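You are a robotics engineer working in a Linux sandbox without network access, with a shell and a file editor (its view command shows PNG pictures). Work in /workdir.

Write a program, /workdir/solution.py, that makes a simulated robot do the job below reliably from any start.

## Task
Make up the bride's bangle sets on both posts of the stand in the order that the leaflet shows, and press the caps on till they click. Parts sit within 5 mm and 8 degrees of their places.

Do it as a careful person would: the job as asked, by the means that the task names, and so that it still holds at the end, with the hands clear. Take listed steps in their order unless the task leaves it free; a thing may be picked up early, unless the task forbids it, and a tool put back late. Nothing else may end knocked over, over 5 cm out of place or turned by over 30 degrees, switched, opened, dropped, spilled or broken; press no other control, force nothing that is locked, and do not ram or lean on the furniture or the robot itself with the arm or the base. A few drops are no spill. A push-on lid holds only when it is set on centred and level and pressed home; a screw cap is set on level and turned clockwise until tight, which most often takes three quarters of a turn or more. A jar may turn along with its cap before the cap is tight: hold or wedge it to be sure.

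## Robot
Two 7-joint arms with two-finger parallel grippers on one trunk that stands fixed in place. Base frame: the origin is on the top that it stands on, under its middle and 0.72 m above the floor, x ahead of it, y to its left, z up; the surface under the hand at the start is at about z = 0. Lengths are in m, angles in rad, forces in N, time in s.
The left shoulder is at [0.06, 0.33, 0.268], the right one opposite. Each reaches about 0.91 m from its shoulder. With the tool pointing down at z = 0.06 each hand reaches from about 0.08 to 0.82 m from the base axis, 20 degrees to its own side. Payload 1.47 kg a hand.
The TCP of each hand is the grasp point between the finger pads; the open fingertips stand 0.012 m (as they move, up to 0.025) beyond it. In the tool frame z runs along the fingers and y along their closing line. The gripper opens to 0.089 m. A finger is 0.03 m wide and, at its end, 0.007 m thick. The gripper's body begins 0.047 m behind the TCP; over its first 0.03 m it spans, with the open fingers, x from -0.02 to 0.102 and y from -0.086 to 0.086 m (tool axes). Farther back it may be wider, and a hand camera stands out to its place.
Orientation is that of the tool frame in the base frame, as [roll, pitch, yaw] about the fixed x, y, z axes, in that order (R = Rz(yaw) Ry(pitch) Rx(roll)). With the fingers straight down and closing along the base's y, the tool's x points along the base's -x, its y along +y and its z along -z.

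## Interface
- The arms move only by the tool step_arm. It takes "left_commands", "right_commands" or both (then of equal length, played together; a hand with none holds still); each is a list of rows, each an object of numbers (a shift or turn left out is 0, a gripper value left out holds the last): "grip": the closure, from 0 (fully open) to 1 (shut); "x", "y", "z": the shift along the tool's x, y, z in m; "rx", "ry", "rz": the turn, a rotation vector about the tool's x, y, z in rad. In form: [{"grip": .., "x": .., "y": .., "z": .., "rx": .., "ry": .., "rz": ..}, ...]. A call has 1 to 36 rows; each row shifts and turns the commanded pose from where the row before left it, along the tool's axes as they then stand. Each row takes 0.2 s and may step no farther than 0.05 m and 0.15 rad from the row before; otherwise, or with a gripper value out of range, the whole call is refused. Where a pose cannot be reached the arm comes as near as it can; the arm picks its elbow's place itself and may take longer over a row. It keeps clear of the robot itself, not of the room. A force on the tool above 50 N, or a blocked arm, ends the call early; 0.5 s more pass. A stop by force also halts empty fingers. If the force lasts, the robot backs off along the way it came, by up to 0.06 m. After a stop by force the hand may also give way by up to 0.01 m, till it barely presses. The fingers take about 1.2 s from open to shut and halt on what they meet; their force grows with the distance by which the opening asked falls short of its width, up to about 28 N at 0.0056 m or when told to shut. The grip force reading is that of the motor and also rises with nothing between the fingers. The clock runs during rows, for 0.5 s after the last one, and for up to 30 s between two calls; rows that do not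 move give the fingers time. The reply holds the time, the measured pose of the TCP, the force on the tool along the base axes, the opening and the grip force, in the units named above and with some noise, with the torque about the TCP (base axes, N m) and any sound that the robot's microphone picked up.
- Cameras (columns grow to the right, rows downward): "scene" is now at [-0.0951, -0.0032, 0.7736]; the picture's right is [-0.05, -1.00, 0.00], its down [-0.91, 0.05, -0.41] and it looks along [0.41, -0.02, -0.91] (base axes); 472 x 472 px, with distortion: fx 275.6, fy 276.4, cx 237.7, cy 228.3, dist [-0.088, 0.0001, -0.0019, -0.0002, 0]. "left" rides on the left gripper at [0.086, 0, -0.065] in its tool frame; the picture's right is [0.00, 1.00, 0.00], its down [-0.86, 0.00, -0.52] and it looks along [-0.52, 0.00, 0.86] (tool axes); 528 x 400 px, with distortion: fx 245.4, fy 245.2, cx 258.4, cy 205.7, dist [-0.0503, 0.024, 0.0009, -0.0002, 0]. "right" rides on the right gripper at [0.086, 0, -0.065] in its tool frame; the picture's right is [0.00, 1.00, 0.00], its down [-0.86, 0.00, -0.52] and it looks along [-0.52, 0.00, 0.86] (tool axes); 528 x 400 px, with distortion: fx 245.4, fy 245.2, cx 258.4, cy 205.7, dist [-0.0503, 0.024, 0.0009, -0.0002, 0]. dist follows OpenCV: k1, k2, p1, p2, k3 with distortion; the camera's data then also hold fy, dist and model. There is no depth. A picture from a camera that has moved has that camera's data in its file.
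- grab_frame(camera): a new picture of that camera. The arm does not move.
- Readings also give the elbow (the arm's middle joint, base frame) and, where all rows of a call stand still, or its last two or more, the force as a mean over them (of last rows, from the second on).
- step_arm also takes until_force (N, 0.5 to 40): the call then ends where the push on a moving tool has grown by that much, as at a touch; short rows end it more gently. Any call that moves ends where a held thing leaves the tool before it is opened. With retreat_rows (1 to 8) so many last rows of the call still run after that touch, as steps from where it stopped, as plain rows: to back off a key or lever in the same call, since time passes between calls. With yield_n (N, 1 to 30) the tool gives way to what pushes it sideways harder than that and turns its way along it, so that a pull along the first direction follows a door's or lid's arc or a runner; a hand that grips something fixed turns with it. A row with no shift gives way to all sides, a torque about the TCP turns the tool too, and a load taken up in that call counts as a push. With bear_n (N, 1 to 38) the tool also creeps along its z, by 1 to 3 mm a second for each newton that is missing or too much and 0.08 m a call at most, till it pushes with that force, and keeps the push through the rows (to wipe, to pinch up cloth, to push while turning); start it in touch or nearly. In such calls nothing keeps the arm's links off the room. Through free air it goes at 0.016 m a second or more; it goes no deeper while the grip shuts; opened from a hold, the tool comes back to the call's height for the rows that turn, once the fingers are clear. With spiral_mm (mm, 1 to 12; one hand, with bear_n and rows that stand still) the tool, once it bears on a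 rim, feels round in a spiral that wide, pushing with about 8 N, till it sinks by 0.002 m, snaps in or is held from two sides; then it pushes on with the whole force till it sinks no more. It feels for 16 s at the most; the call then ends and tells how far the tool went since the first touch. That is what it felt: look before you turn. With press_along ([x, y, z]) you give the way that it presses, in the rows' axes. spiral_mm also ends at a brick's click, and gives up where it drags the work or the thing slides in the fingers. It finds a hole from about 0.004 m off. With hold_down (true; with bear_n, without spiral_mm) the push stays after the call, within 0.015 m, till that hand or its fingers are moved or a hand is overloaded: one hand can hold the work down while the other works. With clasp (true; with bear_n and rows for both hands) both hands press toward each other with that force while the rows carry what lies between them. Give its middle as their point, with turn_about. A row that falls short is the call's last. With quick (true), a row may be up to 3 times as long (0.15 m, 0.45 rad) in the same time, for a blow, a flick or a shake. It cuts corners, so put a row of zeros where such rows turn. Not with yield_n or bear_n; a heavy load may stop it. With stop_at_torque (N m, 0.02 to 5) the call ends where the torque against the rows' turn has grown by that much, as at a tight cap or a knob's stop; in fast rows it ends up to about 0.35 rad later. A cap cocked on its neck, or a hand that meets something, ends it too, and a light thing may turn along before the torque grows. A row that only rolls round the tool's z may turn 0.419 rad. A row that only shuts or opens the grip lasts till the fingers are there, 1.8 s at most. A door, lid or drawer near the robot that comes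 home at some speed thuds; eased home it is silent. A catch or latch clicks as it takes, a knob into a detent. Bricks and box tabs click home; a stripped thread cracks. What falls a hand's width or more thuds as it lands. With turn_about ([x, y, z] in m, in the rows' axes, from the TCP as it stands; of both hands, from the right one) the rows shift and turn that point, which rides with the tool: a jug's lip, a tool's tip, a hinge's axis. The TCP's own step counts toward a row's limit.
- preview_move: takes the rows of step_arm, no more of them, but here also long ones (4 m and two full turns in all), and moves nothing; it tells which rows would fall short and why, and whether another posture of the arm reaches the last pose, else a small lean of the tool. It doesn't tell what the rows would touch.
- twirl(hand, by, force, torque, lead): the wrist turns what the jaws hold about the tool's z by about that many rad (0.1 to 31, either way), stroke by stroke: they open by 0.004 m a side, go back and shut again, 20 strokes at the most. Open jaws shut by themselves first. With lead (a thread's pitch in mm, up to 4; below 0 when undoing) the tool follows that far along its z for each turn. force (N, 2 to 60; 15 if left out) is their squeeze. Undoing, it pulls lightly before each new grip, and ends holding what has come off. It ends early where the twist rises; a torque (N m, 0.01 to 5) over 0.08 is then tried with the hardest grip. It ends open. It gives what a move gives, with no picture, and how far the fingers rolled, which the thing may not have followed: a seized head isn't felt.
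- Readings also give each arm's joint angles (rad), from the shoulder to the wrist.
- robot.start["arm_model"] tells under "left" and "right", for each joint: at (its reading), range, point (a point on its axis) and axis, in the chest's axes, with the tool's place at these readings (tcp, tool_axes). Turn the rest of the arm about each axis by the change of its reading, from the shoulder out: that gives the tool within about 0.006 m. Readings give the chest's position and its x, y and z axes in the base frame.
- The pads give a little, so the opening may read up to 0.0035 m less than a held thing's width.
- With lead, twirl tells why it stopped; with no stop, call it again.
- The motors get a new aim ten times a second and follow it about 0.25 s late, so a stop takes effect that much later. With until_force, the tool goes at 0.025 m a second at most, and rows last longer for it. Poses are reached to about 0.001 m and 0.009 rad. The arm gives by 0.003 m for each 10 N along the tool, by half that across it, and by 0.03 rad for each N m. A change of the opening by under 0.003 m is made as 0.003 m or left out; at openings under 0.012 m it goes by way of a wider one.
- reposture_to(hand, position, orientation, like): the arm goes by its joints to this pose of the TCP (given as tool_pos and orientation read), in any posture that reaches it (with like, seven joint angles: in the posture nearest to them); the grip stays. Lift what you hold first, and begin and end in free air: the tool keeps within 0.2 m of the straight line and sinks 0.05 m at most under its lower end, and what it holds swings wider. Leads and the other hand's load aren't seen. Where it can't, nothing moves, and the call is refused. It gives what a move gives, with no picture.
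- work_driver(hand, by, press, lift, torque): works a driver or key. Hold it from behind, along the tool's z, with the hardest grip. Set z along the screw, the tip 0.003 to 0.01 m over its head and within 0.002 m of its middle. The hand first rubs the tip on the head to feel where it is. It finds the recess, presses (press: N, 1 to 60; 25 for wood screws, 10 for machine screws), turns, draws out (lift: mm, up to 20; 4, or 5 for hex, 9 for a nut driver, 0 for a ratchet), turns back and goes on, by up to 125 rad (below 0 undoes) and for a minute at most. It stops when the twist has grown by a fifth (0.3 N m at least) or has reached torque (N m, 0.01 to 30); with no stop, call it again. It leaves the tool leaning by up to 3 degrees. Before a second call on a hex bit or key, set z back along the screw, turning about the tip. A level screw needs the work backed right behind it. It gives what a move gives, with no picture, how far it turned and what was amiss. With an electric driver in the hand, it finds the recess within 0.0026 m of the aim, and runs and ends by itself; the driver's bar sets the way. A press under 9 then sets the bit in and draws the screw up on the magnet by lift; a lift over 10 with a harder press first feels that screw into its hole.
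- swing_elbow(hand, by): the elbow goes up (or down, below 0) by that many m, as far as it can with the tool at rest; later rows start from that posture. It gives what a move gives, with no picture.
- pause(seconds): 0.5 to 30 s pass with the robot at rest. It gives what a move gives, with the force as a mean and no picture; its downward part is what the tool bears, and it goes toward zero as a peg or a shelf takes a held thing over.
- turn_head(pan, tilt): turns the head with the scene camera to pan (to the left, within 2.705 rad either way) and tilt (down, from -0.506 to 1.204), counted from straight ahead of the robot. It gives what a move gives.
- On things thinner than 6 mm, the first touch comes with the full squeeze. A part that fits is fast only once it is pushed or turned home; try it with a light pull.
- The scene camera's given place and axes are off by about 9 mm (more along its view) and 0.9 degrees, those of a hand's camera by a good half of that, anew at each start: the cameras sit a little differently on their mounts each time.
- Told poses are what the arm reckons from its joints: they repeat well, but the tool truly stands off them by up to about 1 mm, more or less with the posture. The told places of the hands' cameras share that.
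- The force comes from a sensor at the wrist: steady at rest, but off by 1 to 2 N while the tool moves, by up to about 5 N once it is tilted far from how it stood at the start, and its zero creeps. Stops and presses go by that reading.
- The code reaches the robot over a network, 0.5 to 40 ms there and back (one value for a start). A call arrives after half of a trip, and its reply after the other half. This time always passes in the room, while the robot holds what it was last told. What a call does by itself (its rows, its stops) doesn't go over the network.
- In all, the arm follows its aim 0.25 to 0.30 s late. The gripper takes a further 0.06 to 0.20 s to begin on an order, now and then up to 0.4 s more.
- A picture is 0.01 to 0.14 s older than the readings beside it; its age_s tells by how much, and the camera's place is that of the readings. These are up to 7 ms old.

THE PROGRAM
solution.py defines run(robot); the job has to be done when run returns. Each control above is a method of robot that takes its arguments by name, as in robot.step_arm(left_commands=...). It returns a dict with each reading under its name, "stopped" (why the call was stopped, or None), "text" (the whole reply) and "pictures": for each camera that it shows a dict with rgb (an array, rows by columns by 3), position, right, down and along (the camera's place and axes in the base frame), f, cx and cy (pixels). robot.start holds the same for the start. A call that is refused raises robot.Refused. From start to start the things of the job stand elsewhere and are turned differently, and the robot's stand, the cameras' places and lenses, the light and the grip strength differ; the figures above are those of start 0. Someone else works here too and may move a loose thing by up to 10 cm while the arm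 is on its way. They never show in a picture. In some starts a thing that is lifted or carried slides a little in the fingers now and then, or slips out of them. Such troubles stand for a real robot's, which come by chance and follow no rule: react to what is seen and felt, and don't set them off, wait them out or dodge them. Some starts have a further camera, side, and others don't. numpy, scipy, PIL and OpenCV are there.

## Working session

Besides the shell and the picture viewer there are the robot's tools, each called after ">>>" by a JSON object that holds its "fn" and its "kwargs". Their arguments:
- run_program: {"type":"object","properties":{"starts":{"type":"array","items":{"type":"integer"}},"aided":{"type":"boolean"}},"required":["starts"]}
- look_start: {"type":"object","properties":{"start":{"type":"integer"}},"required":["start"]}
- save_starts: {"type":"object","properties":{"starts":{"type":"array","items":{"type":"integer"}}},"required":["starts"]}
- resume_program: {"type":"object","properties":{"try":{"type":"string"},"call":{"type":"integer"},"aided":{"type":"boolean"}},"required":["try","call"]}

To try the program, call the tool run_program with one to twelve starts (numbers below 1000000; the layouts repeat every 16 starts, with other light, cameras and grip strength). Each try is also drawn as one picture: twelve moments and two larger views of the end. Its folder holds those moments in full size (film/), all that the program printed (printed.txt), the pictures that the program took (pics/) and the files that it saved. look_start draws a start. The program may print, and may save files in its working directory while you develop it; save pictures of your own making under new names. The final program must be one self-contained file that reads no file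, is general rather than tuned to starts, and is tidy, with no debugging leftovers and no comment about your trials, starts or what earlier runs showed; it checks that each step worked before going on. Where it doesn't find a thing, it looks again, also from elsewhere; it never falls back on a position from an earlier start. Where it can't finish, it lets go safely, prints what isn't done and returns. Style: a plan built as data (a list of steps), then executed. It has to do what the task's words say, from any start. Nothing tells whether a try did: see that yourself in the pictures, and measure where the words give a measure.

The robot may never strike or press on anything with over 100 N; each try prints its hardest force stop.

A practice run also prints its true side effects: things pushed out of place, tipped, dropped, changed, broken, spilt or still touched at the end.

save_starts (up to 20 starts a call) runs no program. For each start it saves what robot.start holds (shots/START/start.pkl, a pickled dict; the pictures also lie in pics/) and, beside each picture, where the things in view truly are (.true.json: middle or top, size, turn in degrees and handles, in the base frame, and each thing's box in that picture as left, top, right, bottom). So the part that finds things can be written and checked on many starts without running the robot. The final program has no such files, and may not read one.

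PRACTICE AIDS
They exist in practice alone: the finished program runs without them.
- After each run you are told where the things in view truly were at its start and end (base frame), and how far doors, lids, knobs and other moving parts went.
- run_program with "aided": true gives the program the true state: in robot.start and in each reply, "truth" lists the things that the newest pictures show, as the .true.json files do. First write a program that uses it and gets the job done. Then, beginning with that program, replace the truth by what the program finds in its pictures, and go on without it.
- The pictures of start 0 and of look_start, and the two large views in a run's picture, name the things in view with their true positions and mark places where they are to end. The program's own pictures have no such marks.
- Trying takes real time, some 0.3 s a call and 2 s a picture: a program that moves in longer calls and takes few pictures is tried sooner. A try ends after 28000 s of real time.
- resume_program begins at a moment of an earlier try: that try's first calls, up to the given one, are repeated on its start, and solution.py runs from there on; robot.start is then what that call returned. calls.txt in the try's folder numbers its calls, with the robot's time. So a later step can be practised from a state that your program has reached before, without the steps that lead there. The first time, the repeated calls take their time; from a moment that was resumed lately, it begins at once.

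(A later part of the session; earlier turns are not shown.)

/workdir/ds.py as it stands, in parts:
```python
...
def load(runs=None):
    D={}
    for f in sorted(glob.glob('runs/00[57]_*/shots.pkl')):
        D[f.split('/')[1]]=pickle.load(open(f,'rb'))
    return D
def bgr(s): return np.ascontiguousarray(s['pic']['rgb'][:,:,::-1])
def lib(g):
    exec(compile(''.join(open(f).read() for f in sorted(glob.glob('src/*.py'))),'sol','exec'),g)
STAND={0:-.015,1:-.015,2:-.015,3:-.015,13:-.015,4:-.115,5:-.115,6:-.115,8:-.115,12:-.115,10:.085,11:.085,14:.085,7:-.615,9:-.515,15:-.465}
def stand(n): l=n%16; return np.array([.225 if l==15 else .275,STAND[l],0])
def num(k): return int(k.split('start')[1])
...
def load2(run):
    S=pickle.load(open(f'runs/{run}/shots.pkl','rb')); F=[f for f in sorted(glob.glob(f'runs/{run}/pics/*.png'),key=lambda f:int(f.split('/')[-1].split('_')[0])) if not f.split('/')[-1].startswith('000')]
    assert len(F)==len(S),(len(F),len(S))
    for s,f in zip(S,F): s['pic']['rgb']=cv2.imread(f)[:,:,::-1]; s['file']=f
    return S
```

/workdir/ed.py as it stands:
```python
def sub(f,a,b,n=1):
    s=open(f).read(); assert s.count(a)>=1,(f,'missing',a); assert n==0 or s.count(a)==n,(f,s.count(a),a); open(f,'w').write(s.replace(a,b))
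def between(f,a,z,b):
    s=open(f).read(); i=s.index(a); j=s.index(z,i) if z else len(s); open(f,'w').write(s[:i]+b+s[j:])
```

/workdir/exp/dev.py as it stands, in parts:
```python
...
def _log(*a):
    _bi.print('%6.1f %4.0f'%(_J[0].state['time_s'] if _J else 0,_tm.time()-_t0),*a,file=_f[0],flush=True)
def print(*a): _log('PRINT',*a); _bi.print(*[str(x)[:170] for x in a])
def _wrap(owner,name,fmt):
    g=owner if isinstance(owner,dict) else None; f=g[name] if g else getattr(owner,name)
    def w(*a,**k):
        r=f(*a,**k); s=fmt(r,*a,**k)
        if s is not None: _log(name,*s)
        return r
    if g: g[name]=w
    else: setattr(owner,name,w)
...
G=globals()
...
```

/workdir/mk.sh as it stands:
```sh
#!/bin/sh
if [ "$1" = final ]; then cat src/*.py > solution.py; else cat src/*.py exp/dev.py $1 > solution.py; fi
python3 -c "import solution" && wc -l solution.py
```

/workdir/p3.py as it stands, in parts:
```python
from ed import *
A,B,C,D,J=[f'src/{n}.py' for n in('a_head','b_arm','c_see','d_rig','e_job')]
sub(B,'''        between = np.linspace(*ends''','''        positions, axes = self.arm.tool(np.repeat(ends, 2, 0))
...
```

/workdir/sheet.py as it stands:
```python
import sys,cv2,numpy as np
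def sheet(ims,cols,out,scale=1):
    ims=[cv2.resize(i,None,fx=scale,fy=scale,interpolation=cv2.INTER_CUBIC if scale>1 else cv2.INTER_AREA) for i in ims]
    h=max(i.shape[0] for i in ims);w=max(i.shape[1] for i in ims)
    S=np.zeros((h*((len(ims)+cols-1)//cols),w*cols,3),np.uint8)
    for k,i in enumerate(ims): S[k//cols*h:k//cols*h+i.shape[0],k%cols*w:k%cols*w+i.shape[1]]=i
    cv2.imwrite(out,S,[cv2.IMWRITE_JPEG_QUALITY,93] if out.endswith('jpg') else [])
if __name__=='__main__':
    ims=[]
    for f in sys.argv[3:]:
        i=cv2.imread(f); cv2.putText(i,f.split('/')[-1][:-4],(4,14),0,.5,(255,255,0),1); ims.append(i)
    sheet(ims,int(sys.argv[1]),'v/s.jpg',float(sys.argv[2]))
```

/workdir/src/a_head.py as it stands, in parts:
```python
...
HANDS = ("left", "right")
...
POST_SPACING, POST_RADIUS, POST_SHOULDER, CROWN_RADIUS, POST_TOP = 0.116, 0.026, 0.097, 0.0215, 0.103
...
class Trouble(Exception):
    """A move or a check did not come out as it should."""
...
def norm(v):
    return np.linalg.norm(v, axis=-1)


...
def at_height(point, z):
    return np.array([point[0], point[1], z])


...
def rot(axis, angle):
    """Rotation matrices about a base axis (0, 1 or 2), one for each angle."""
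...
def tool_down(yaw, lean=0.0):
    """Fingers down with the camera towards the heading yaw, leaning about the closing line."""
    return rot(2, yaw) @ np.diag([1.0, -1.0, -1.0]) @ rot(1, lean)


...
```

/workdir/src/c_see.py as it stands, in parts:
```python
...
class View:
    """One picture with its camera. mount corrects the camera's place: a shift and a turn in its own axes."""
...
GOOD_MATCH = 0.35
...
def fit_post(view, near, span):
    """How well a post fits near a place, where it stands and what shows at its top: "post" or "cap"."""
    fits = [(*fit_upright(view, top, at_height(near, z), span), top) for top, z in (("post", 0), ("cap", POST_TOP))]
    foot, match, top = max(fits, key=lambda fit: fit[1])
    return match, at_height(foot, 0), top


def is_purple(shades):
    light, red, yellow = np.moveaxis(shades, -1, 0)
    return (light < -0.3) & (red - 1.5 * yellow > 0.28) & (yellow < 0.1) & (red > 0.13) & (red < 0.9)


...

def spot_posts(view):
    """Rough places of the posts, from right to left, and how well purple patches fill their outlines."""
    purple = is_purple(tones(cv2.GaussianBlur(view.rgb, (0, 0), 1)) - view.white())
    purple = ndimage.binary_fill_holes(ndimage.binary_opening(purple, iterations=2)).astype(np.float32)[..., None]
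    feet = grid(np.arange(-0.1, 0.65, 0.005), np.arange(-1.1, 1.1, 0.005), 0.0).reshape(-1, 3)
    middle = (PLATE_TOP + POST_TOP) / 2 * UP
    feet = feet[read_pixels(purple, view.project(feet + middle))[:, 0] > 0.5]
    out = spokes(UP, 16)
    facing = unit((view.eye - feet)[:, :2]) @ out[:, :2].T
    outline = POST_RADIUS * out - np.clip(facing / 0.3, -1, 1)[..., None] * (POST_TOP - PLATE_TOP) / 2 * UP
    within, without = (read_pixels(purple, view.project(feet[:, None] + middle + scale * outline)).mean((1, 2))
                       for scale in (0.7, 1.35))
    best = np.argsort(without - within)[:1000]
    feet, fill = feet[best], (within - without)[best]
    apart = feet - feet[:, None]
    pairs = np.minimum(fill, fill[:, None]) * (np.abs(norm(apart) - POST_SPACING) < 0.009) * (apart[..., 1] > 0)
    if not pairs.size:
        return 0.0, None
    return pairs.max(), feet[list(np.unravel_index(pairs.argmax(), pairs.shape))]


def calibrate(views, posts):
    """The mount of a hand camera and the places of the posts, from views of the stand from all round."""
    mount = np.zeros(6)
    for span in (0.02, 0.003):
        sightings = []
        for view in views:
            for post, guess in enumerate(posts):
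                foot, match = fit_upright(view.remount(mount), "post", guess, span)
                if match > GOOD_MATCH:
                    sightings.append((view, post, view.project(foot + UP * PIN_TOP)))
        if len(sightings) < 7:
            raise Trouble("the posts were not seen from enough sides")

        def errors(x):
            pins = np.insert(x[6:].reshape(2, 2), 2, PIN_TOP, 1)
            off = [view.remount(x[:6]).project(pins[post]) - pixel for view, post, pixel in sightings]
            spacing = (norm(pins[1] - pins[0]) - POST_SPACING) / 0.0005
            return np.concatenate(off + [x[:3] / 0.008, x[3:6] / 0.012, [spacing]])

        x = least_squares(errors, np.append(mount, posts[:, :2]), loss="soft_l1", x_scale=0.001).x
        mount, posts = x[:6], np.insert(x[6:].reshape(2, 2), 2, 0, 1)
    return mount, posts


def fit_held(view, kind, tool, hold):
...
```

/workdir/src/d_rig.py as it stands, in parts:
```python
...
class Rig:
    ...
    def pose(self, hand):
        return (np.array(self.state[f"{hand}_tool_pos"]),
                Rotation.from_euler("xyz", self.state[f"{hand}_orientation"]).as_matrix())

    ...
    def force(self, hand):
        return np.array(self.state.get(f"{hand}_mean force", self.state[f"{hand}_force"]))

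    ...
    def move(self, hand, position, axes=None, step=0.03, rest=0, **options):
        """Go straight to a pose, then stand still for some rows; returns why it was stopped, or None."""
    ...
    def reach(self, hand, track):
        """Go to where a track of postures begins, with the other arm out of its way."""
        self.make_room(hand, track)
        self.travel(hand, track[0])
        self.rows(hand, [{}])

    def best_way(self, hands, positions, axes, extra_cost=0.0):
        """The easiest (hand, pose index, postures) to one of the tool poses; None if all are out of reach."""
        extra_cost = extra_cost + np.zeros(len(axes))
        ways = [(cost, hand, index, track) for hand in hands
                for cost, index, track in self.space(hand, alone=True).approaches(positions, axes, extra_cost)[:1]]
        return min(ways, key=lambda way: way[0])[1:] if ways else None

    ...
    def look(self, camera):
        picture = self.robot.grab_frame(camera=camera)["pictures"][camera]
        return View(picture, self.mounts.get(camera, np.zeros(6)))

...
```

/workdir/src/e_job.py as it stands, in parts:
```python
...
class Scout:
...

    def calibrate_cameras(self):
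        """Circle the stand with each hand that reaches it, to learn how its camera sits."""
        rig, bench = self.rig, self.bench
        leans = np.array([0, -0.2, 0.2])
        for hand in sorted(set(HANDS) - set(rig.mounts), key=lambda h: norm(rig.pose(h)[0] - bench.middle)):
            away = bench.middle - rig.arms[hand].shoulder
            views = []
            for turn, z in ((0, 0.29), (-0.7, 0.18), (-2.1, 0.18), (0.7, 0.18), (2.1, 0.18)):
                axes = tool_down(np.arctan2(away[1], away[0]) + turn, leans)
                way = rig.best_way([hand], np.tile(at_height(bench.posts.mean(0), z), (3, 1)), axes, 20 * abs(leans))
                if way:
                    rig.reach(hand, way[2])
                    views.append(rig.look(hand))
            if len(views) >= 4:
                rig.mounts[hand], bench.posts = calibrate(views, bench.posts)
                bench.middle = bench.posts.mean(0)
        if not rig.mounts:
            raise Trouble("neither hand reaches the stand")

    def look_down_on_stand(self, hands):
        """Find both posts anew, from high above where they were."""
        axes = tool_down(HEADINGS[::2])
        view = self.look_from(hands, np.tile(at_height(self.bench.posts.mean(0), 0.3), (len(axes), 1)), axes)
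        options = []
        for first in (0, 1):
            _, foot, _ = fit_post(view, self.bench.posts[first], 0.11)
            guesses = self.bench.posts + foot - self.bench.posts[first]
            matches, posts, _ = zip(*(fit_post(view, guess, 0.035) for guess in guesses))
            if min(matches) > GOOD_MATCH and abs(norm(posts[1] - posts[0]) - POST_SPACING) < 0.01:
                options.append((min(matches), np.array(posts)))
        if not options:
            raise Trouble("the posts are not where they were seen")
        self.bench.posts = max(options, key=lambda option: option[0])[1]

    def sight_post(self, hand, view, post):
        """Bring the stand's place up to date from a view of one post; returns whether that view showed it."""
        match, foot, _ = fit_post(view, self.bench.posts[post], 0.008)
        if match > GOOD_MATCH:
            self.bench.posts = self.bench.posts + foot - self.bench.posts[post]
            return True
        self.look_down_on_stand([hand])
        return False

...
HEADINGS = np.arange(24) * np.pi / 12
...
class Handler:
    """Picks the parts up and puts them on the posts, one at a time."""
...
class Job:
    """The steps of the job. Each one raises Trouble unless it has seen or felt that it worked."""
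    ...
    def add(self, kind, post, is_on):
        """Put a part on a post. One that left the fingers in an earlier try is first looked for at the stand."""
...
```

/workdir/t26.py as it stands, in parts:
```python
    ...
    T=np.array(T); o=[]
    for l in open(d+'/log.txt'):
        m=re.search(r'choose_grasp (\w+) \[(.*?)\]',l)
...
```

```bash
cd /workdir && cat > p4.py <<'E'
from ed import *
A,B,C,D,J=[f'src/{n}.py' for n in('a_head','b_arm','c_see','d_rig','e_job')]
sub(C,'''        mount, posts = x[:6], np.insert(x[6:].reshape(2, 2), 2, 0, 1)
''','''        mount, posts = x[:6], np.insert(x[6:].reshape(2, 2), 2, 0, 1)
    if np.quantile(np.abs(errors(x)), 0.9) > 2.5:
        raise Trouble("the pictures of the stand do not agree")
''')
sub(J,'''            if len(views) >= 4:
                rig.mounts[hand], bench.posts = calibrate(views, bench.posts)
                bench.middle = bench.posts.mean(0)
''','''            if len(views) < 4:
                continue
            try:
                rig.mounts[hand], bench.posts = calibrate(views, bench.posts)
            except Trouble:
                self.look_down_on_stand([hand])
                raise
            if norm(bench.posts.mean(0) - bench.middle) < 0.04:
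                bench.middle = bench.posts.mean(0)
''')
E
python3 p4.py; cat > t27.py <<'E'
from ds import *
src=''.join(open(f).read() for f in sorted(glob.glob('src/*.py'))).replace('    if np.quantile(np.abs(errors(x)), 0.9) > 2.5:','    print(len(sightings),np.quantile(np.abs(errors(x)), [0.9,1]),end=" ")\n    if 0:')
exec(src)
for d in sorted(glob.glob('runs/01[48]_start*')):
    S=load2(d[5:]); print(num(d),end=' ')
    C=[s for s in S if 'calibrate_cameras' in s['tag']]; print(((C[0]['posts'].mean(0)-stand(num(d)))*1e3).round(),end=' ')
    for h in HANDS:
        D=[s for s in C if s['hand']==h]
        if D: calibrate([View(s['pic']) for s in D],D[0]['posts'])
    print([l.split('spot_posts')[1].strip()[:50] for l in open(d+'/log.txt') if 'spot_posts' in l][-1][:4],sum('spot_posts' in l for l in open(d+'/log.txt')))
E
python3 t27.py
cat > exp/inject.py <<'E'

_once=set()
def _first(k):
    if k in _once: return False
    _once.add(k); _log('INJECT',k); return True
_add=Job.add
def _add2(s,kind,post,is_on):
    b=s.bench; key=(len(b.stacks[post]),post); s.key=key; G['_key']=key
    if key==(0,1) and _first('part moved'):
        for p in b.parts:
            if p.kind==kind: p.foot=p.foot+(.05,.06,0)
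    if key==(1,0) and _first('part moved little'):
        for p in b.parts:
            if p.kind==kind: p.foot=p.foot+(-.01,.02,0)
    return _add(s,kind,post,is_on)
Job.add=_add2
_lu=Handler.line_up
def _lu2(H,post):
    if _key==(1,1) and _first('stand moved'): m=H.bench.posts.mean(0); H.bench.posts=m+(H.bench.posts-m)@rot(2,.2)+(.04,-.07,0)
    r=_lu(H,post)
    if _key==(6,1) and _first('cap off'): H.bench.posts=H.bench.posts+(.0035,0,0); H.rig.move(H.load.hand,H.rig.pose(H.load.hand)[0]+(.0035,0,0))
    if _key==(4,0) and _first('ring off'): H.bench.posts=H.bench.posts+(.005,0.004,0); H.rig.move(H.load.hand,H.rig.pose(H.load.hand)[0]+(.005,.004,0))
    return r
Handler.line_up=_lu2
_fh=fit_held
def fit_held(*a):
    r=_fh(*a)
    return (r[0],.1) if _key==(2,0) and _first('bad hold') else r
_sh=stack_height
def stack_height(*a): return _sh(*a)+(.02 if _key in((2,1),(3,1)) and _first('stuck%d'%_key[0]) else 0)
_ptc=Handler.press_till_click
def _ptc2(H,h):
    if _key==(6,0) and _first('no click'): return
    return _ptc(H,h)
Handler.press_till_click=_ptc2
_wrap(Handler,'push_down',lambda r,*a,**k:(r,a[1:]))
_wrap(Rig,'press',lambda r,s,h,f,**k:(f,k,s.pose(h)[0],s.force(h)))
E
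./mk.sh exp/inject.py
```

```text
100 [1. 4. 0.] 10 [0.44 0.72] 10 [0.37 0.47] 0.99 2
101 [-3.  3.  0.] 10 [0.37 0.43] 10 [0.43 0.87] 0.80 3
103 [-11.   1.   0.] 10 [0.85 1.  ] 0.90 2
106 [1. 3. 0.] 10 [0.35 0.6 ] 10 [0.47 1.44] 1.0  2
110 [-3. -1.  0.] 10 [0.38 0.57] 10 [0.32 0.56] 0.99 2
111 [ 4. -7.  0.] 10 [0.41 1.03] 0.94 2
96 [-6. -0.  0.] 10 [0.42 0.58] 10 [0.42 0.79] 1.0  2
97 [-1. -4.  0.] 10 [0.37 0.52] 10 [0.39 0.58] 0.94 2
98 [-4.  5.  0.] 10 [0.59 0.85] 10 [0.4  1.17] 0.77 3
99 [-9.  3.  0.] 10 [0.25 0.48] 10 [0.42 0.74] 1.0  2
112 [-1.  4.  0.] 10 [0.33 0.46] 10 [0.4  0.99] 0.86 3
114 [-10.   4.   0.] 10 [0.45 0.71] 10 [0.3  1.06] 0.98 2
116 [-3.  4.  0.] 10 [0.39 1.02] 10 [0.37 0.43] 0.62 2
118 [1. 2. 0.] 10 [0.44 0.76] 10 [0.24 0.38] 1.0  6
119 [ 7. -5.  0.] 10 [0.5  0.87] 0.87 2
120 [-1.  0.  0.] 10 [0.36 0.98] 10 [0.48 1.41] 1.0  2
121 [-3. -9.  0.] 10 [0.48 1.1 ] 0.80 2
122 [-0.  1.  0.] 10 [0.39 0.52] 10 [0.47 0.93] 0.88 6
123 [3. 1. 0.] 10 [0.24 0.76] 10 [0.3  0.46] 1.0  2
124 [-2. -4.  0.] 10 [0.27 0.56] 10 [0.35 0.59] 0.94 2
125 [-2.  8.  0.] 10 [0.42 0.73] 10 [0.43 0.87] 0.93 2
127 [-5. -2.  0.] 10 [0.47 0.69] 0.93 2
1664 solution.py
```

>>> {"fn": "run_program", "kwargs": {"starts": [3,7], "aided": true}}

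```text
start 3: the program ran to its end; ended at 579 s after 430 calls; force stops 0; side effects: none; picture: runs/019_start3/film.png
truly, at the start (base frame, m): kara bangle middle [0.015, 0.181, 0.008], turned -51.0 degrees; kara bangle middle [0.22, -0.391, 0.008], turned 8.0 degrees; lac bangle middle [0.434, -0.215, 0.006], turned 95.0 degrees; lac bangle middle [0.443, 0.337, 0.006], turned 86.0 degrees; lac bangle middle [0.331, -0.382, 0.006], turned -89.0 degrees; lac bangle middle [0.218, 0.291, 0.006], turned -111.0 degrees; pearl bangle middle [0.11, -0.202, 0.006], turned -5.0 degrees; pearl bangle middle [0.404, 0.104, 0.006], turned 176.0 degrees; lac bangle middle [0.314, -0.184, 0.006], turned -121.0 degrees; lac bangle middle [0.232, 0.172, 0.006], turned 26.0 degrees; kara bangle middle [0.553, 0.261, 0.008], turned -45.0 degrees; kara bangle middle [0.212, -0.194, 0.008], turned 2.0 degrees; post cap middle [0.342, 0.211, 0.013], turned 90.0 degrees; post cap middle [0.135, 0.031, 0.013], turned -118.0 degrees; leaflet middle [0.616, -0.028, 0.133], turned -90.0 degrees; candle middle [0.385, 0.545, 0.039], turned -180.0 degrees
truly, at the end (base frame, m): kara bangle middle [0.275, 0.043, 0.028], turned 27.0 degrees; kara bangle middle [0.275, -0.074, 0.092], turned 83.0 degrees; lac bangle middle [0.275, -0.073, 0.042], turned 154.0 degrees; lac bangle middle [0.275, 0.043, 0.078], turned 42.0 degrees; lac bangle middle [0.274, -0.074, 0.054], turned -45.0 degrees; lac bangle middle [0.276, 0.044, 0.054], turned -66.0 degrees; pearl bangle middle [0.276, -0.073, 0.066], turned -80.0 degrees; pearl bangle middle [0.276, 0.044, 0.066], turned 165.0 degrees; lac bangle middle [0.275, -0.073, 0.078], turned -68.0 degrees; lac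 bangle middle [0.275, 0.043, 0.042], turned -39.0 degrees; kara bangle middle [0.274, 0.043, 0.092], turned -150.0 degrees; kara bangle middle [0.275, -0.072, 0.028], turned 41.0 degrees; post cap middle [0.275, 0.043, 0.116], turned 28.0 degrees; post cap middle [0.275, -0.073, 0.116], turned -118.0 degrees; bridal bangle stand middle [0.275, -0.015, 0.057], turned -90.0 degrees; leaflet middle [0.616, -0.028, 0.133], turned -90.0 degrees
The leaflet shows, from the bottom up: gold, red, green, pearl, red, gold
thread bangle 1 onto the left post: the gold part is not where it was seen
thread bangle 2 onto the right post: the red part is not where it was seen
thread bangle 2 onto the left post: the red part is not where it was seen
thread bangle 3 onto the right post: the part has to be taken anew
thread bangle 5 onto the right post: the red part does not go down
thread bangle 5 onto the left post: the red part is not where it was seen
thread bangle 6 onto the left post: the gold part is not where it was seen
Both bangle sets are made up.

start 7: the program ran to its end; ended at 238 s after 191 calls; force stops 0; side effects: none; picture: runs/019_start7/film.png
truly, at the start (base frame, m): kara bangle middle [0.13, -0.632, 0.008], turned -48.0 degrees; kara bangle middle [0.265, -0.862, 0.008], turned -53.0 degrees; lac bangle middle [0.213, -0.983, 0.006], turned -49.0 degrees; lac bangle middle [0.206, -0.278, 0.006], turned -48.0 degrees; lac bangle middle [0.436, -0.84, 0.006], turned 55.0 degrees; lac bangle middle [0.275, -0.391, 0.006], turned 108.0 degrees; pearl bangle middle [0.41, -0.658, 0.006], turned -48.0 degrees; pearl bangle middle [0.447, -0.337, 0.006], turned -3.0 degrees; lac bangle middle [0.485, -0.991, 0.006], turned 134.0 degrees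; lac bangle middle [0.318, -0.142, 0.006], turned 175.0 degrees; kara bangle middle [0.386, -0.486, 0.008], turned -168.0 degrees; kara bangle middle [0.043, -0.951, 0.008], turned -160.0 degrees; post cap middle [0.499, -0.246, 0.013], turned -50.0 degrees; post cap middle [0.135, -0.806, 0.013], turned 172.0 degrees; candle middle [0.385, -0.055, 0.039], turned -180.0 degrees; candle middle [0.445, -0.055, 0.039], turned -180.0 degrees
truly, at the end (base frame, m): kara bangle middle [0.275, -0.673, 0.028], turned 15.0 degrees; kara bangle middle [0.265, -0.862, 0.008], turned -53.0 degrees; lac bangle middle [0.274, -0.673, 0.042], turned -34.0 degrees; lac bangle middle [0.199, -0.641, 0.016], turned 128.0 degrees; lac bangle middle [0.436, -0.84, 0.006], turned 55.0 degrees; lac bangle middle [0.275, -0.391, 0.006], turned 108.0 degrees; pearl bangle middle [0.41, -0.658, 0.006], turned -48.0 degrees; pearl bangle middle [0.447, -0.337, 0.006], turned -3.0 degrees; lac bangle middle [0.485, -0.991, 0.006], turned 134.0 degrees; lac bangle middle [0.318, -0.142, 0.006], turned 175.0 degrees; kara bangle middle [0.275, -0.557, 0.028], turned 150.0 degrees; post cap middle [0.499, -0.246, 0.013], turned -50.0 degrees; post cap middle [0.135, -0.806, 0.013], turned 172.0 degrees; bridal bangle stand middle [0.275, -0.615, 0.057], turned -90.0 degrees; henna night plate middle [0.305, 0.225, 0.011], turned -90.0 degrees; leaflet middle [0.604, 0.225, 0.133], turned -90.0 degrees
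The leaflet shows, from the bottom up: gold, red, green, pearl, red, gold
thread bangle 1 onto the left post: the gold part is not where it was seen
thread bangle 2 onto the right post: the red part is not where it was seen
thread bangle 2 onto the right post: the red part is not where it was seen
thread bangle 2 onto the right post: the red part is not where it was seen
thread bangle 2 onto the left post: the red part is not where it was seen
thread bangle 2 onto the left post: the posts are not where they were seen
thread bangle 2 onto the left post: the posts are not where they were seen
thread bangle 2 onto the left post: the posts are not where they were seen
thread bangle 2 onto the left post: the posts are not where they were seen
thread bangle 2 onto the left post: the posts are not where they were seen
thread bangle 2 onto the left post: the posts are not where they were seen
thread bangle 2 onto the left post: the posts are not where they were seen
thread bangle 2 onto the left post: the posts are not where they were seen
thread bangle 2 onto the left post: the posts are not where they were seen
Not done: thread bangle 2 onto the left post; thread bangle 3 onto the right post; thread bangle 3 onto the left post; thread bangle 4 onto the right post; thread bangle
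```

```bash
cd /workdir && grep -A14 "INJECT stand" runs/019_start7/log.txt | cut -c1-200; tail -8 runs/019_start7/log.txt | cut -c1-250;  grep -E "push_down|press|INJECT|snap| move .*F" runs/019_start3/log.txt | grep -A40 "stuck2" | sed 's/stopped in row.*got//' | cut -c1-200; grep spot_posts runs/018_start{118,122,116}/log.txt | cut -c1-120; python3 - <<'E'
from ds import *
S=load2('019_start7'); I=[i for i,s in enumerate(S) if 'look_down_on_stand' in s['tag']]
sheet([bgr(S[i]) for i in (I[1]-1,I[1])]+[bgr(s) for s in load2('018_start118')[1:3]]+[bgr(s) for s in load2('018_start122')[1:3]],3,'v/s.jpg',.8)
E
```

```text
 168.9  176 INJECT stand moved
 172.2  180 look 29 right ['_lu2', 'line_up']
 172.2  180 fit_held red 0.73 [-0.1  0.1 -0.6  0. ]
 172.2  180 fit_post 1 post 0.12 [ 0.3243 -0.6307] [-3.  -2.2]
 174.6  184 look 30 right ['look_down_on_stand', 'look_from']
 174.6  184 fit_post 0 post 0.64 [ 0.2754 -0.673 ] [-27.8  69. ]
 174.6  184 fit_post 1 post 0.64 [ 0.2754 -0.673 ] [0. 0.]
 174.6  184 fit_post 1 post 0.26 [ 0.2773 -0.5898] [-22.2 -30.3]
 174.6  185 fit_post 1 post 0.64 [ 0.2755 -0.673 ] [-51.9 -44.5]
 174.6  185 fit_post 0 post 0.19 [ 0.288  -0.8243] [ 36.6 -37.9]
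 174.6  185 fit_post 1 post 0.64 [ 0.2755 -0.673 ] [0. 0.]
 174.6  185 PRINT thread bangle 2 onto the left post: the posts are not where they were seen
 178.4  191 look 31 right ['_lu2', 'line_up']
 178.4  191 fit_held red 0.72 [-0.   0.4  0.  -3.9]
 178.4  191 fit_post 1 post 0.12 [ 0.3241 -0.6311] [-3.2 -2.6]
 225.9  270 fit_post 1 post 0.27 [ 0.2767 -0.5911] [-22.8 -31.6]
 225.9  271 fit_post 1 post 0.65 [ 0.2753 -0.673 ] [-52.  -44.5]
 225.9  271 fit_post 0 post 0.19 [ 0.2871 -0.8244] [ 35.9 -37.9]
 225.9  271 fit_post 1 post 0.65 [ 0.2753 -0.6731] [ 0.  -0.1]
 225.9  271 PRINT thread bangle 2 onto the left post: the posts are not where they were seen
 234.0  280 call step_arm stopped in row 7 (right hand): the force on the tool changed by as much as was asked; the commanded pose now lies on the row's line, as far along as the tool got None [array([ 0.1, -0.1,  0.2]), array([-0.6,  0.5,  1.6])] [0
 234.0  280 move right off [  0.4   0.6 -11.6] F [-0.6  0.5  1.6]
 237.9  284 PRINT Not done: thread bangle 2 onto the left post; thread bangle 3 onto the right post; thread bangle 3 onto the left post; thread bangle 4 onto the right post; thread bangle 4 onto the left post; thread bangle 5 onto the right post; thr
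 312.2  345 INJECT stuck2
 320.7  351 move right off [-0.1 -0.1  0.1] F [-0.1  0.5 -0.1]
 321.8  352 push_down 0.059910909090909084 ('right', 1, 0.0564, 0.06)
 329.4  359 move right off [ 0.7 -0.2  0.1] F [-0.1  0.7 -0.2]
 340.8  373 move right off [ 0.2 -0.3 -0.1] F [-0.1  0.5 -0.4]
 352.1  383 move right off [-0.8 -0.8  0.5] F [-0.2  0.4 -0.4]
 365.6  401 move right off [-0.7 -0.3 -0.7] F [-0.2  0.8  0. ]
 370.2  406 INJECT stuck3
 378.5  412 move right off [ 0.2  0.1 -0. ] F [0.1 0.6 0. ]
 379.6  413 push_down 0.07201090909090908 ('right', 1, 0.0564, 0.072)
 388.1  420 move right off [-0.   0.3 -0.3] F [0.3 0.4 0. ]
 396.8  431 INJECT ring off
 399.7  436 move right off [  1.6   0.4 -22.2] F [-0.2  0.3 -0.3]
 413.3  456 move right off [ 1.2  0.1 -1.1] F [0.1 0.6 1.1]
 429.2  472 move left off [-0.1  0.5 -0.4] F [-0.8 -0.1  0.7]
 442.0  488 move left off [-0.1  0.   0.4] F [-1.1 -0.2  0.6]
 453.3  499 move right off [-0.6  0.1  0.8] F [0.  0.6 0.1]
 467.0  517 move right off [-0.5  0.4 -0.1] F [-0.2  0.6  0.9]
 484.3  534 move left off [ 0.3 -0.7  0.2] F [-0.8 -0.3  0.2]
 499.0  554 move left off [-0.1 -0.1  0.1] F [-1.2  0.1  0.1]
 517.2  569 move right off [0.  0.3 0.4] F [0.1 0.6 0.4]
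 527.2  587 move right off [ 0.3 -0.5 -1.7] F [-0.1  0.4  1. ]
 529.7  607 press 9 {} [ 0.2764 -0.0719  0.1425] [-2.63 -2.57  8.46]
 529.7  607 INJECT no click
 540.0  621 move right off [-0.4 -0.4 -0.2] F [-0.2  0.5  0.3]
 542.5  644 call step_arm None snap [array([-0.7 , -0.58,  0.47]), array([-4.22, -5.06, 17.37])] [0.0745, 0.0] [array([0.0502, 0.69  , 0.3796]), array([ 0.2753, -0.0723,  0.1535])]
 542.5  644 press 19 {} [ 0.2753 -0.0723  0.1535] [-4.22 -5.06 17.37]
 544.0  648 push_down 0.12789999999999999 ('right', 0, 0.0, 0.129)
 552.5  655 move right off [-0.3 -0.4  1.1] F [-0.1  0.5 -0.1]
 561.0  666 INJECT cap off
 563.3  671 move right off [ -0.2  -0.6 -11.3] F [-0.1  0.   0.6]
 565.8  692 press 9 {} [0.2805 0.0444 0.1513] [-0.16 -1.75  8.33]
 573.9  750 call step_arm stopped in row 10 (right hand): it sank and bears again, or is held from two sides; the commanded pose is now the measured one snap [array([-0.87, -0.42,  0.44]), array([ 1.1
 573.9  750 press 12 {'spiral_mm': 3} [0.2753 0.0426 0.1401] [ 1.11 -0.14  7.64]
runs/018_start118/log.txt:   0.0    2 spot_posts 0.5 [ 0.2775 -0.135   0.    ]
runs/018_start118/log.txt:   0.0    6 spot_posts 0.1875 [ 0.28   -0.0925  0.    ]
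runs/018_start118/log.txt:   0.0    7 spot_posts 0.57006836 [ 0.275  -0.1025  0.    ]
runs/018_start118/log.txt:   1.0    9 spot_posts 0.20898438 [ 0.2725 -0.11    0.    ]
runs/018_start118/log.txt:   3.0   11 spot_posts 0.0 [ 0.27  -0.175  0.   ]
runs/018_start118/log.txt:   4.8   15 spot_posts 1.0 [ 0.2675 -0.11    0.    ]
runs/018_start122/log.txt:   0.0    3 spot_posts -0.0 [0.58 0.97 0.  ]
runs/018_start122/log.txt:   0.0    4 spot_posts 0.0 [0.375 0.01  0.   ]
runs/018_start122/log.txt:   0.0    5 spot_posts 0.39093018 [0.2425 0.0575 0.    ]
runs/018_start122/log.txt:   1.2    7 spot_posts 0.0 [0.395 0.025 0.   ]
runs/018_start122/log.txt:   3.2   10 spot_posts 0.0 [0.275 0.025 0.   ]
runs/018_start122/log.txt:   5.2   13 spot_posts 0.8886719 [0.275  0.0825 0.    ]
runs/018_start116/log.txt:   0.0    2 spot_posts 0.1796875 [ 0.2775 -0.075   0.    ]
runs/018_start116/log.txt:   0.0    3 spot_posts 0.62384033 [ 0.2725 -0.11    0.    ]
```

View /workdir/v/s.jpg

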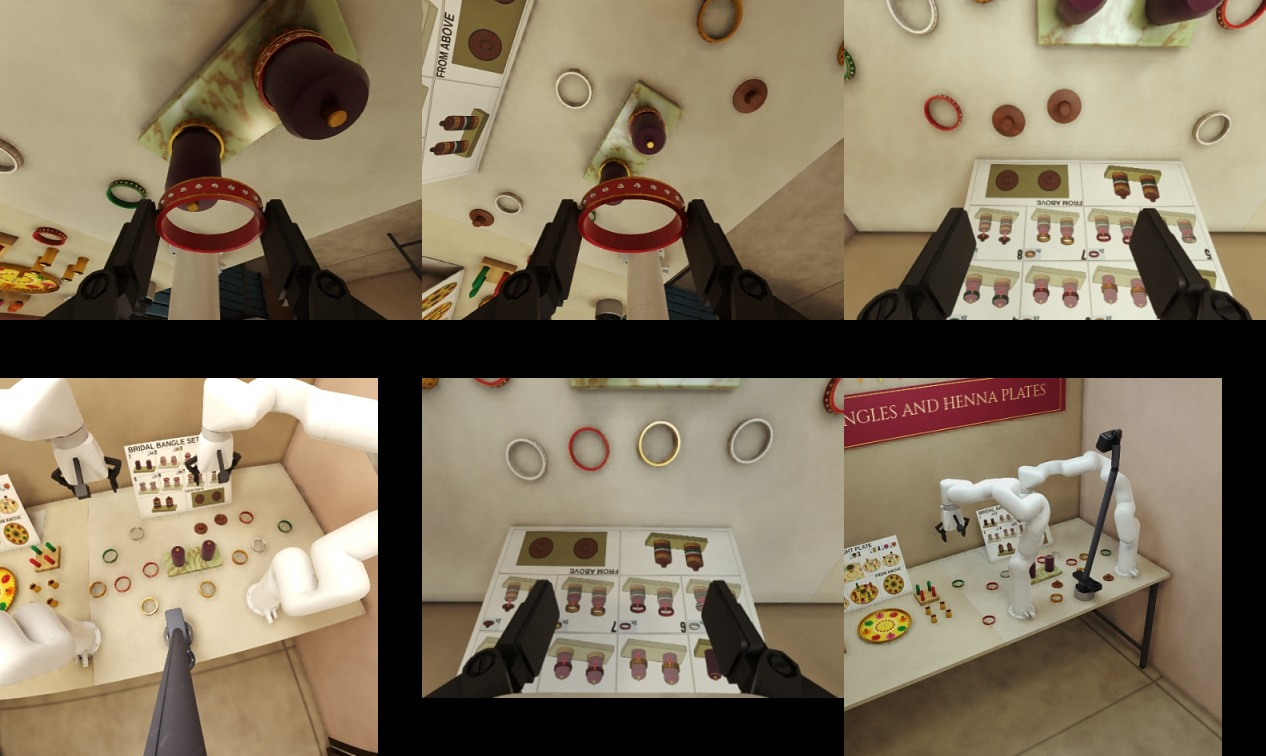

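```bash
cd /workdir && cat > p5.py <<'E'
from ed import *
A,B,C,D,J=[f'src/{n}.py' for n in('a_head','b_arm','c_see','d_rig','e_job')]
between(J,'    def look_down_on_stand','    def sight_post','''    def look_down_on_stand(self, hands):
        """Find both posts anew from high above where they were, with the hand turned every way if need be."""
        above = at_height(self.bench.posts.mean(0), 0.3)
        for headings in (HEADINGS[::2], *HEADINGS.reshape(4, -1)):
            way = self.rig.best_way(hands, np.tile(above, (len(headings), 1)), tool_down(headings))
            if way:
                self.rig.reach(way[0], way[2])
                posts = fit_posts(self.rig.look(way[0]), self.bench.posts)
                if posts is not None:
                    self.bench.posts = posts
                    return
        raise Trouble("the posts are not where they were seen")

''')
sub(C,'def is_purple(','''def fit_posts(view, near):
    """Both posts of a stand that may have been shifted and turned a little; None unless both show."""
    best_match, best = GOOD_MATCH, None
    for first in near:
        guesses = near + fit_post(view, first, 0.11)[1] - first
        matches, posts, _ = zip(*(fit_post(view, guess, 0.035) for guess in guesses))
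        if min(matches) > best_match and abs(norm(posts[1] - posts[0]) - POST_SPACING) < 0.01:
            best_match, best = min(matches), np.array(posts)
    return best


def is_purple(''')
E
python3 p5.py; ./mk.sh exp/inject.py
```

```text
1673 solution.py
```

>>> {"fn": "run_program", "kwargs": {"starts": [7], "aided": true}}

```text
start 7: the program ran to its end; ended at 544 s after 403 calls; force stops 0; side effects: none; picture: runs/020_start7/film.png
truly, at the start (base frame, m): kara bangle middle [0.13, -0.632, 0.008], turned -48.0 degrees; kara bangle middle [0.265, -0.862, 0.008], turned -53.0 degrees; lac bangle middle [0.213, -0.983, 0.006], turned -49.0 degrees; lac bangle middle [0.206, -0.278, 0.006], turned -48.0 degrees; lac bangle middle [0.436, -0.84, 0.006], turned 55.0 degrees; lac bangle middle [0.275, -0.391, 0.006], turned 108.0 degrees; pearl bangle middle [0.41, -0.658, 0.006], turned -48.0 degrees; pearl bangle middle [0.447, -0.337, 0.006], turned -3.0 degrees; lac bangle middle [0.485, -0.991, 0.006], turned 134.0 degrees; lac bangle middle [0.318, -0.142, 0.006], turned 175.0 degrees; kara bangle middle [0.386, -0.486, 0.008], turned -168.0 degrees; kara bangle middle [0.043, -0.951, 0.008], turned -160.0 degrees; post cap middle [0.499, -0.246, 0.013], turned -50.0 degrees; post cap middle [0.135, -0.806, 0.013], turned 172.0 degrees; candle middle [0.385, -0.055, 0.039], turned -180.0 degrees; candle middle [0.445, -0.055, 0.039], turned -180.0 degrees
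truly, at the end (base frame, m): kara bangle middle [0.275, -0.674, 0.028], turned 11.0 degrees; kara bangle middle [0.274, -0.674, 0.092], turned -9.0 degrees; lac bangle middle [0.274, -0.674, 0.042], turned -33.0 degrees; lac bangle middle [0.274, -0.556, 0.042], turned -93.0 degrees; lac bangle middle [0.276, -0.674, 0.054], turned 38.0 degrees; lac bangle middle [0.275, -0.557, 0.054], turned 33.0 degrees; pearl bangle middle [0.274, -0.673, 0.066], turned -34.0 degrees; pearl bangle middle [0.274, -0.557, 0.066], turned -78.0 degrees; lac bangle middle [0.275, -0.673, 0.078], turned -17.0 degrees; lac bangle middle [0.274, -0.556, 0.078], turned 175.0 degrees; kara bangle middle [0.274, -0.558, 0.028], turned 161.0 degrees; kara bangle middle [0.274, -0.557, 0.092], turned -115.0 degrees; post cap middle [0.275, -0.557, 0.116], turned -110.0 degrees; post cap middle [0.275, -0.673, 0.116], turned -143.0 degrees; bridal bangle stand middle [0.275, -0.615, 0.057], turned -90.0 degrees; leaflet middle [0.613, -0.606, 0.133], turned -94.0 degrees
The leaflet shows, from the bottom up: gold, red, green, pearl, red, gold
thread bangle 1 onto the left post: the gold part is not where it was seen
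thread bangle 2 onto the right post: the red part is not where it was seen
thread bangle 2 onto the right post: the red part is not where it was seen
thread bangle 2 onto the right post: the red part is not where it was seen
thread bangle 2 onto the left post: the red part is not where it was seen
thread bangle 3 onto the right post: the part has to be taken anew
thread bangle 5 onto the right post: the red part does not go down
Both bangle sets are made up.
```

```bash
cd /workdir && ./mk.sh final && awk 'length>120{print FILENAME": "FNR": "length}' solution.py; python3 - <<'E'
import ast,re
s=open('solution.py').read(); t=ast.parse(s)
names=set()
for n in ast.walk(t):
    if isinstance(n,(ast.FunctionDef,ast.ClassDef)): names.add(n.name)
    if isinstance(n,ast.alias): names.add(n.asname or n.name)
    if isinstance(n,ast.Name) and isinstance(n.ctx,ast.Store): names.add(n.id)
    if isinstance(n,ast.arg): names.add(n.arg)
    if isinstance(n,ast.Attribute) and isinstance(n.ctx,ast.Store): names.add(n.attr)
print([n for n in names if len(re.findall(r'\b'+n+r'\b',s))<2])
E
sed -n '/^class Handler/,/def line_up/p' solution.py; sed -n '/^class Job/,$p' solution.py
```

```text
1582 solution.py
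solution.py: 431: 122
[]
class Handler:
    """Picks the parts up and puts them on the posts, one at a time."""

    def __init__(self, scout):
        self.scout, self.rig, self.bench = scout, scout.rig, scout.bench
        self.load = None
        self.carrier = None         # the hand that took this step's part, till that is back on the bench
        self.rescues = 0
        self.rng = np.random.default_rng(0)

    def seat(self, kind, post):
        """How low a held part's foot goes on the post."""
        return POST_TOP if kind == "cap" else max(self.bench.stack_top(post), DEEPEST) + 0.001

    def ways_down(self, load, part):
        """Ways to a loose part, along the fingers; after a failure, others than the last."""
        axes = part.tilt @ tool_down(HEADINGS, load.hold[3])
        space = self.rig.space(load.hand, load.grip.wide, False, alone=True, but_part=part)
        return space.approaches(part.foot - axes @ load.hold[:3], axes, part.failures * self.rng.random(len(axes)),
                                [-HOVER * axes[:, :, 2]])

    def ways_on(self, load, post):
        """Ways onto a post: from a place where the camera sees its top, across and then straight down."""
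        axes, foot = tool_down(HEADINGS, load.hold[3]), at_height(self.bench.posts[post], self.seat(load.kind, post))
        positions = foot - axes @ load.hold[:3]
        lifts = np.tile((CARRY_HEIGHT - foot[2]) * UP, (len(axes), 1))
        eyes, sight_lines = positions + lifts + axes @ CAMERA, axes @ (-0.22, 0, 1)
        aims = eyes + sight_lines * (POST_TOP - eyes[:, 2:]) / sight_lines[:, 2:]
        space = self.rig.space(load.hand, load.grip.width, True, alone=True, but_post=post)
        return space.approaches(positions, axes, np.zeros(len(axes)), [lifts, (foot - aims) * (1, 1, 0)])

    def choose_grasp(self, part, post=None):
        """The best (load, way) to take a part, so that it can go onto the post if one is given; or None."""
        grips = [BY_KNOB] if part.kind == "cap" else [ACROSS] + (BY_WALL if post is None else [])
        best_cost, best = np.inf, None
        for lean, hand, grip in product(LEANS, self.rig.mounts, grips):
            if best_cost < 8 * abs(lean) + 2.5:
                break
            load = Load(hand, part.kind, grip, grip.hold(lean))
            down = self.ways_down(load, part)
            onward = down if post is None or not down else self.ways_on(load, post)
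            if onward:
                cost = down[0][0] + onward[0][0] + 8 * abs(lean) + part.failures * self.rng.random()
                if cost < best_cost:
                    best_cost, best = cost, (load, down[0])
        return best

    def bring(self, kind, post):
        if self.load and (self.load.kind != kind or self.load.grip in BY_WALL):
            self.set_down()
        if not self.load:
            self.carrier = None
            self.fetch(kind, post)
        self.rig.clicked = False
        self.put_on(post)

    def fetch(self, kind, post):
        """Pick up a part for a post. One that cannot go there as it lies is first moved to a better place."""
        scout = self.scout
        if not (scout.search([kind]) or any(self.rescue(kind, spot, post) for spot in scout.doubtful[:-4:-1])):
            raise Trouble(f"no {kind} part is to be seen")
        for _ in range(2):
            parts = sorted((part for part in self.bench.parts if part.kind == kind),
                           key=lambda part: 0.2 * part.failures + norm(part.foot - self.bench.posts[post]))
            for part in parts:
                grasp = self.choose_grasp(part, post)
                if grasp:
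                    return self.pick(part, *grasp)
            if not any(self.relocate(part, post) for part in parts):
                break
        raise Trouble(f"no {kind} part is within reach")

    def rescue(self, kind, place, post):
        """Lay out a part that rests on something near a place; returns whether there was one."""
        stray = self.scout.find_stray(kind, place)
        if stray:
            stray.failures = self.rescues
            self.rescues += 1
            if not self.relocate(stray, post):
                raise Trouble(f"the {kind} part has come to rest out of reach")
        return stray is not None

    def relocate(self, part, post):
        """Move a part to a place from where it can go onto the post; returns whether it was within reach."""
        grasp = self.choose_grasp(part)
        if grasp:
            self.pick(part, *grasp)
            self.set_down(post)
        return grasp is not None

    def look_again(self, part, load):
        """Make sure, from right above it, that a part on the bench is what and where it was thought to be."""
        planned = part.foot
        self.scout.look_for_parts(load.hand, planned)
        if part.foot is planned and part in self.bench.parts:
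            self.bench.parts.remove(part)
        if part not in self.bench.parts or part.kind != load.kind or norm(part.foot - planned) > 0.008:
            raise Trouble(f"the {load.kind} part is not where it was seen")

    def pick(self, part, load, way):
        rig, hand, on_bench = self.rig, load.hand, part in self.bench.parts
        axes = part.tilt @ tool_down(HEADINGS[way[1]], load.hold[3])
        part.failures += 1
        rig.grip(hand, load.grip.wide)
        rig.reach(hand, way[2])
        if on_bench:
            self.look_again(part, load)
        position = part.foot - axes @ load.hold[:3]
        try:
            rig.move_freely(hand, position - 0.03 * axes[:, 2], axes)
            rig.move(hand, position, axes, step=0.005, rest=1, until_force=4)
            if norm(rig.pose(hand)[0] - position) > 0.003:
                raise Trouble("the fingers met something on their way down")
            rig.grip(hand, load.grip.tight)
            reached, axes_reached = rig.pose(hand)
            load.hold[[0, 2]] = (part.foot - reached) @ axes_reached[:, [0, 2]]
            self.take(load)
            self.bench.parts = [other for other in self.bench.parts if other is not part]
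            self.check_grip()
            if not on_bench:
                rig.rise(hand, reached[2] + 0.025)
        finally:
            rig.move_freely(hand, position - HOVER * axes[:, 2], axes)

    def take(self, load):
        self.load, self.carrier, self.rig.loaded[load.hand] = load, load.hand, True

    def let_go(self):
        load, self.load = self.load, None
        self.rig.loaded[load.hand] = False
        self.rig.grip(load.hand, load.grip.loose)

    def check_grip(self):
        load = self.load
        if abs(self.rig.opening(load.hand) + 0.001 - load.grip.width) > 0.004:
            self.let_go()
            raise Trouble(f"the {load.kind} part is not in the fingers")

    def set_down(self, post=None):
        """Lay the held part on a free place; if a post is given, on one from where it can go onto that."""
        rig, bench, load = self.rig, self.bench, self.load
        places = bench.cells(0.06)
        places = places[(bench.gap(places) > 0.07) & (fixture_gap(places, rig.feet) > 0.1)]
        for place in sorted(places, key=lambda place: norm(place - bench.posts.mean(0)))[:25]:
            part = Part(Counter({load.kind: 100}), place)
            ways = self.ways_down(load, part)
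            if ways and (post is None or self.choose_grasp(part, post)):
                break
        else:
            raise Trouble(f"no free place for the {load.kind} part")
        axes = tool_down(HEADINGS[ways[0][1]], load.hold[3])
        position = place - axes @ load.hold[:3]
        rig.reach(load.hand, ways[0][2])
        try:
            rig.move_freely(load.hand, position - 0.03 * axes[:, 2], axes)
            rig.move(load.hand, position, axes, step=0.004, until_force=4)
            self.check_grip()
            self.let_go()
            bench.parts.append(part)
        finally:
            rig.move_freely(load.hand, position - HOVER * axes[:, 2], axes)

    def line_up(self, post):
class Job:
    """The steps of the job. Each one raises Trouble unless it has seen or felt that it worked."""

    def __init__(self, robot):
        self.bench = Bench()
        self.rig = Rig(robot, self.bench)
        self.scout = Scout(self.rig)
        self.handler = Handler(self.scout)
        self.order = []

    def plan(self):
        posts = list(enumerate(("right", "left")))
        return [Step("find the stand", self.scout.find_stand),
                Step("calibrate the hand cameras", self.scout.calibrate_cameras),
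                Step("read the leaflet", self.read_leaflet),
                Step("find the parts", self.find_parts),
                *(Step(f"thread bangle {layer + 1} onto the {side} post", self.thread, (layer, post), tries=10)
                  for layer in range(LAYERS) for post, side in posts),
                *(Step(f"press a cap onto the {side} post", self.cap, (post,), tries=10) for post, side in posts)]

    def ending(self):
        return [Step("put down what is held", self.put_down), Step("take the hands clear", self.clear_hands)]

    def read_leaflet(self):
        self.order = self.scout.read_leaflet()
        print("The leaflet shows, from the bottom up:", ", ".join(self.order))

    def find_parts(self):
        if not self.scout.search(2 * (self.order + ["cap"])):
            print("Not all parts are in sight yet; they will be looked for again in their turn.")

    def thread(self, layer, post):
        self.add(self.order[layer], post, self.bangle_is_on)

    def cap(self, post):
        self.add("cap", post, self.cap_is_on)

    def add(self, kind, post, is_on):
        """Put a part on a post. One that left the fingers in an earlier try is first looked for at the stand."""
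        handler = self.handler
        astray = handler.carrier and not handler.load
        if not astray or handler.rescue(kind, self.bench.posts.mean(0), post) or not is_on(post):
            handler.bring(kind, post)
            if not is_on(post):
                raise Trouble(f"the {kind} part is not on the post")
        self.bench.stacks[post].append(kind)
        handler.carrier = None

    def bangle_is_on(self, post):
        """Whether the next bangle is on the post; one that has caught on its way down is pushed on."""
        bench, hand = self.bench, self.handler.carrier
        top = bench.stack_top(post) + HEIGHT[self.order[len(bench.stacks[post])]]
        view = self.scout.look_at_stack(hand, post)
        excess = stack_height(view, bench.posts[post]) - min(top, POST_SHOULDER)
        if excess > 0.008:
            lowest = max(top, DEEPEST)
            if self.handler.push_down(hand, post, 2 * BANGLE_INNER + 0.002, lowest) > lowest + 0.004:
                raise Trouble("the bangle sticks on the post")
        return excess > -0.007

    def cap_is_on(self, post):
        """Whether a cap is on the post; one that has not clicked yet is pressed till it does."""
        hand = self.handler.carrier
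        view = self.scout.look_at_stack(hand, post)
        if fit_post(view, self.bench.posts[post], 0.003)[2] != "cap":
            return False
        if not self.rig.clicked:
            self.handler.push_down(hand, post, 0.0, POST_TOP + HEIGHT["cap"], till_click=True)
        if not self.rig.clicked:
            raise Trouble("the cap has not clicked")
        return True

    def put_down(self):
        if self.handler.load:
            self.handler.check_grip()
            self.handler.set_down()

    def clear_hands(self):
        for hand in HANDS:
            self.rig.rise(hand, 0.24)


def execute(plan):
    """Carry out the steps in turn, each with its tries; returns those that are not done."""
    for number, step in enumerate(plan):
        for _ in range(step.tries):
            try:
                step.action(*step.arguments)
                break
            except Trouble as trouble:
                print(f"{step.title}: {trouble}")
        else:
            return plan[number:]
    return []


def run(robot):
    job = Job(robot)
    undone = execute(job.plan()) + execute(job.ending())
    print("Not done: " + "; ".join(step.title for step in undone) if undone else "Both bangle sets are made up.")
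```

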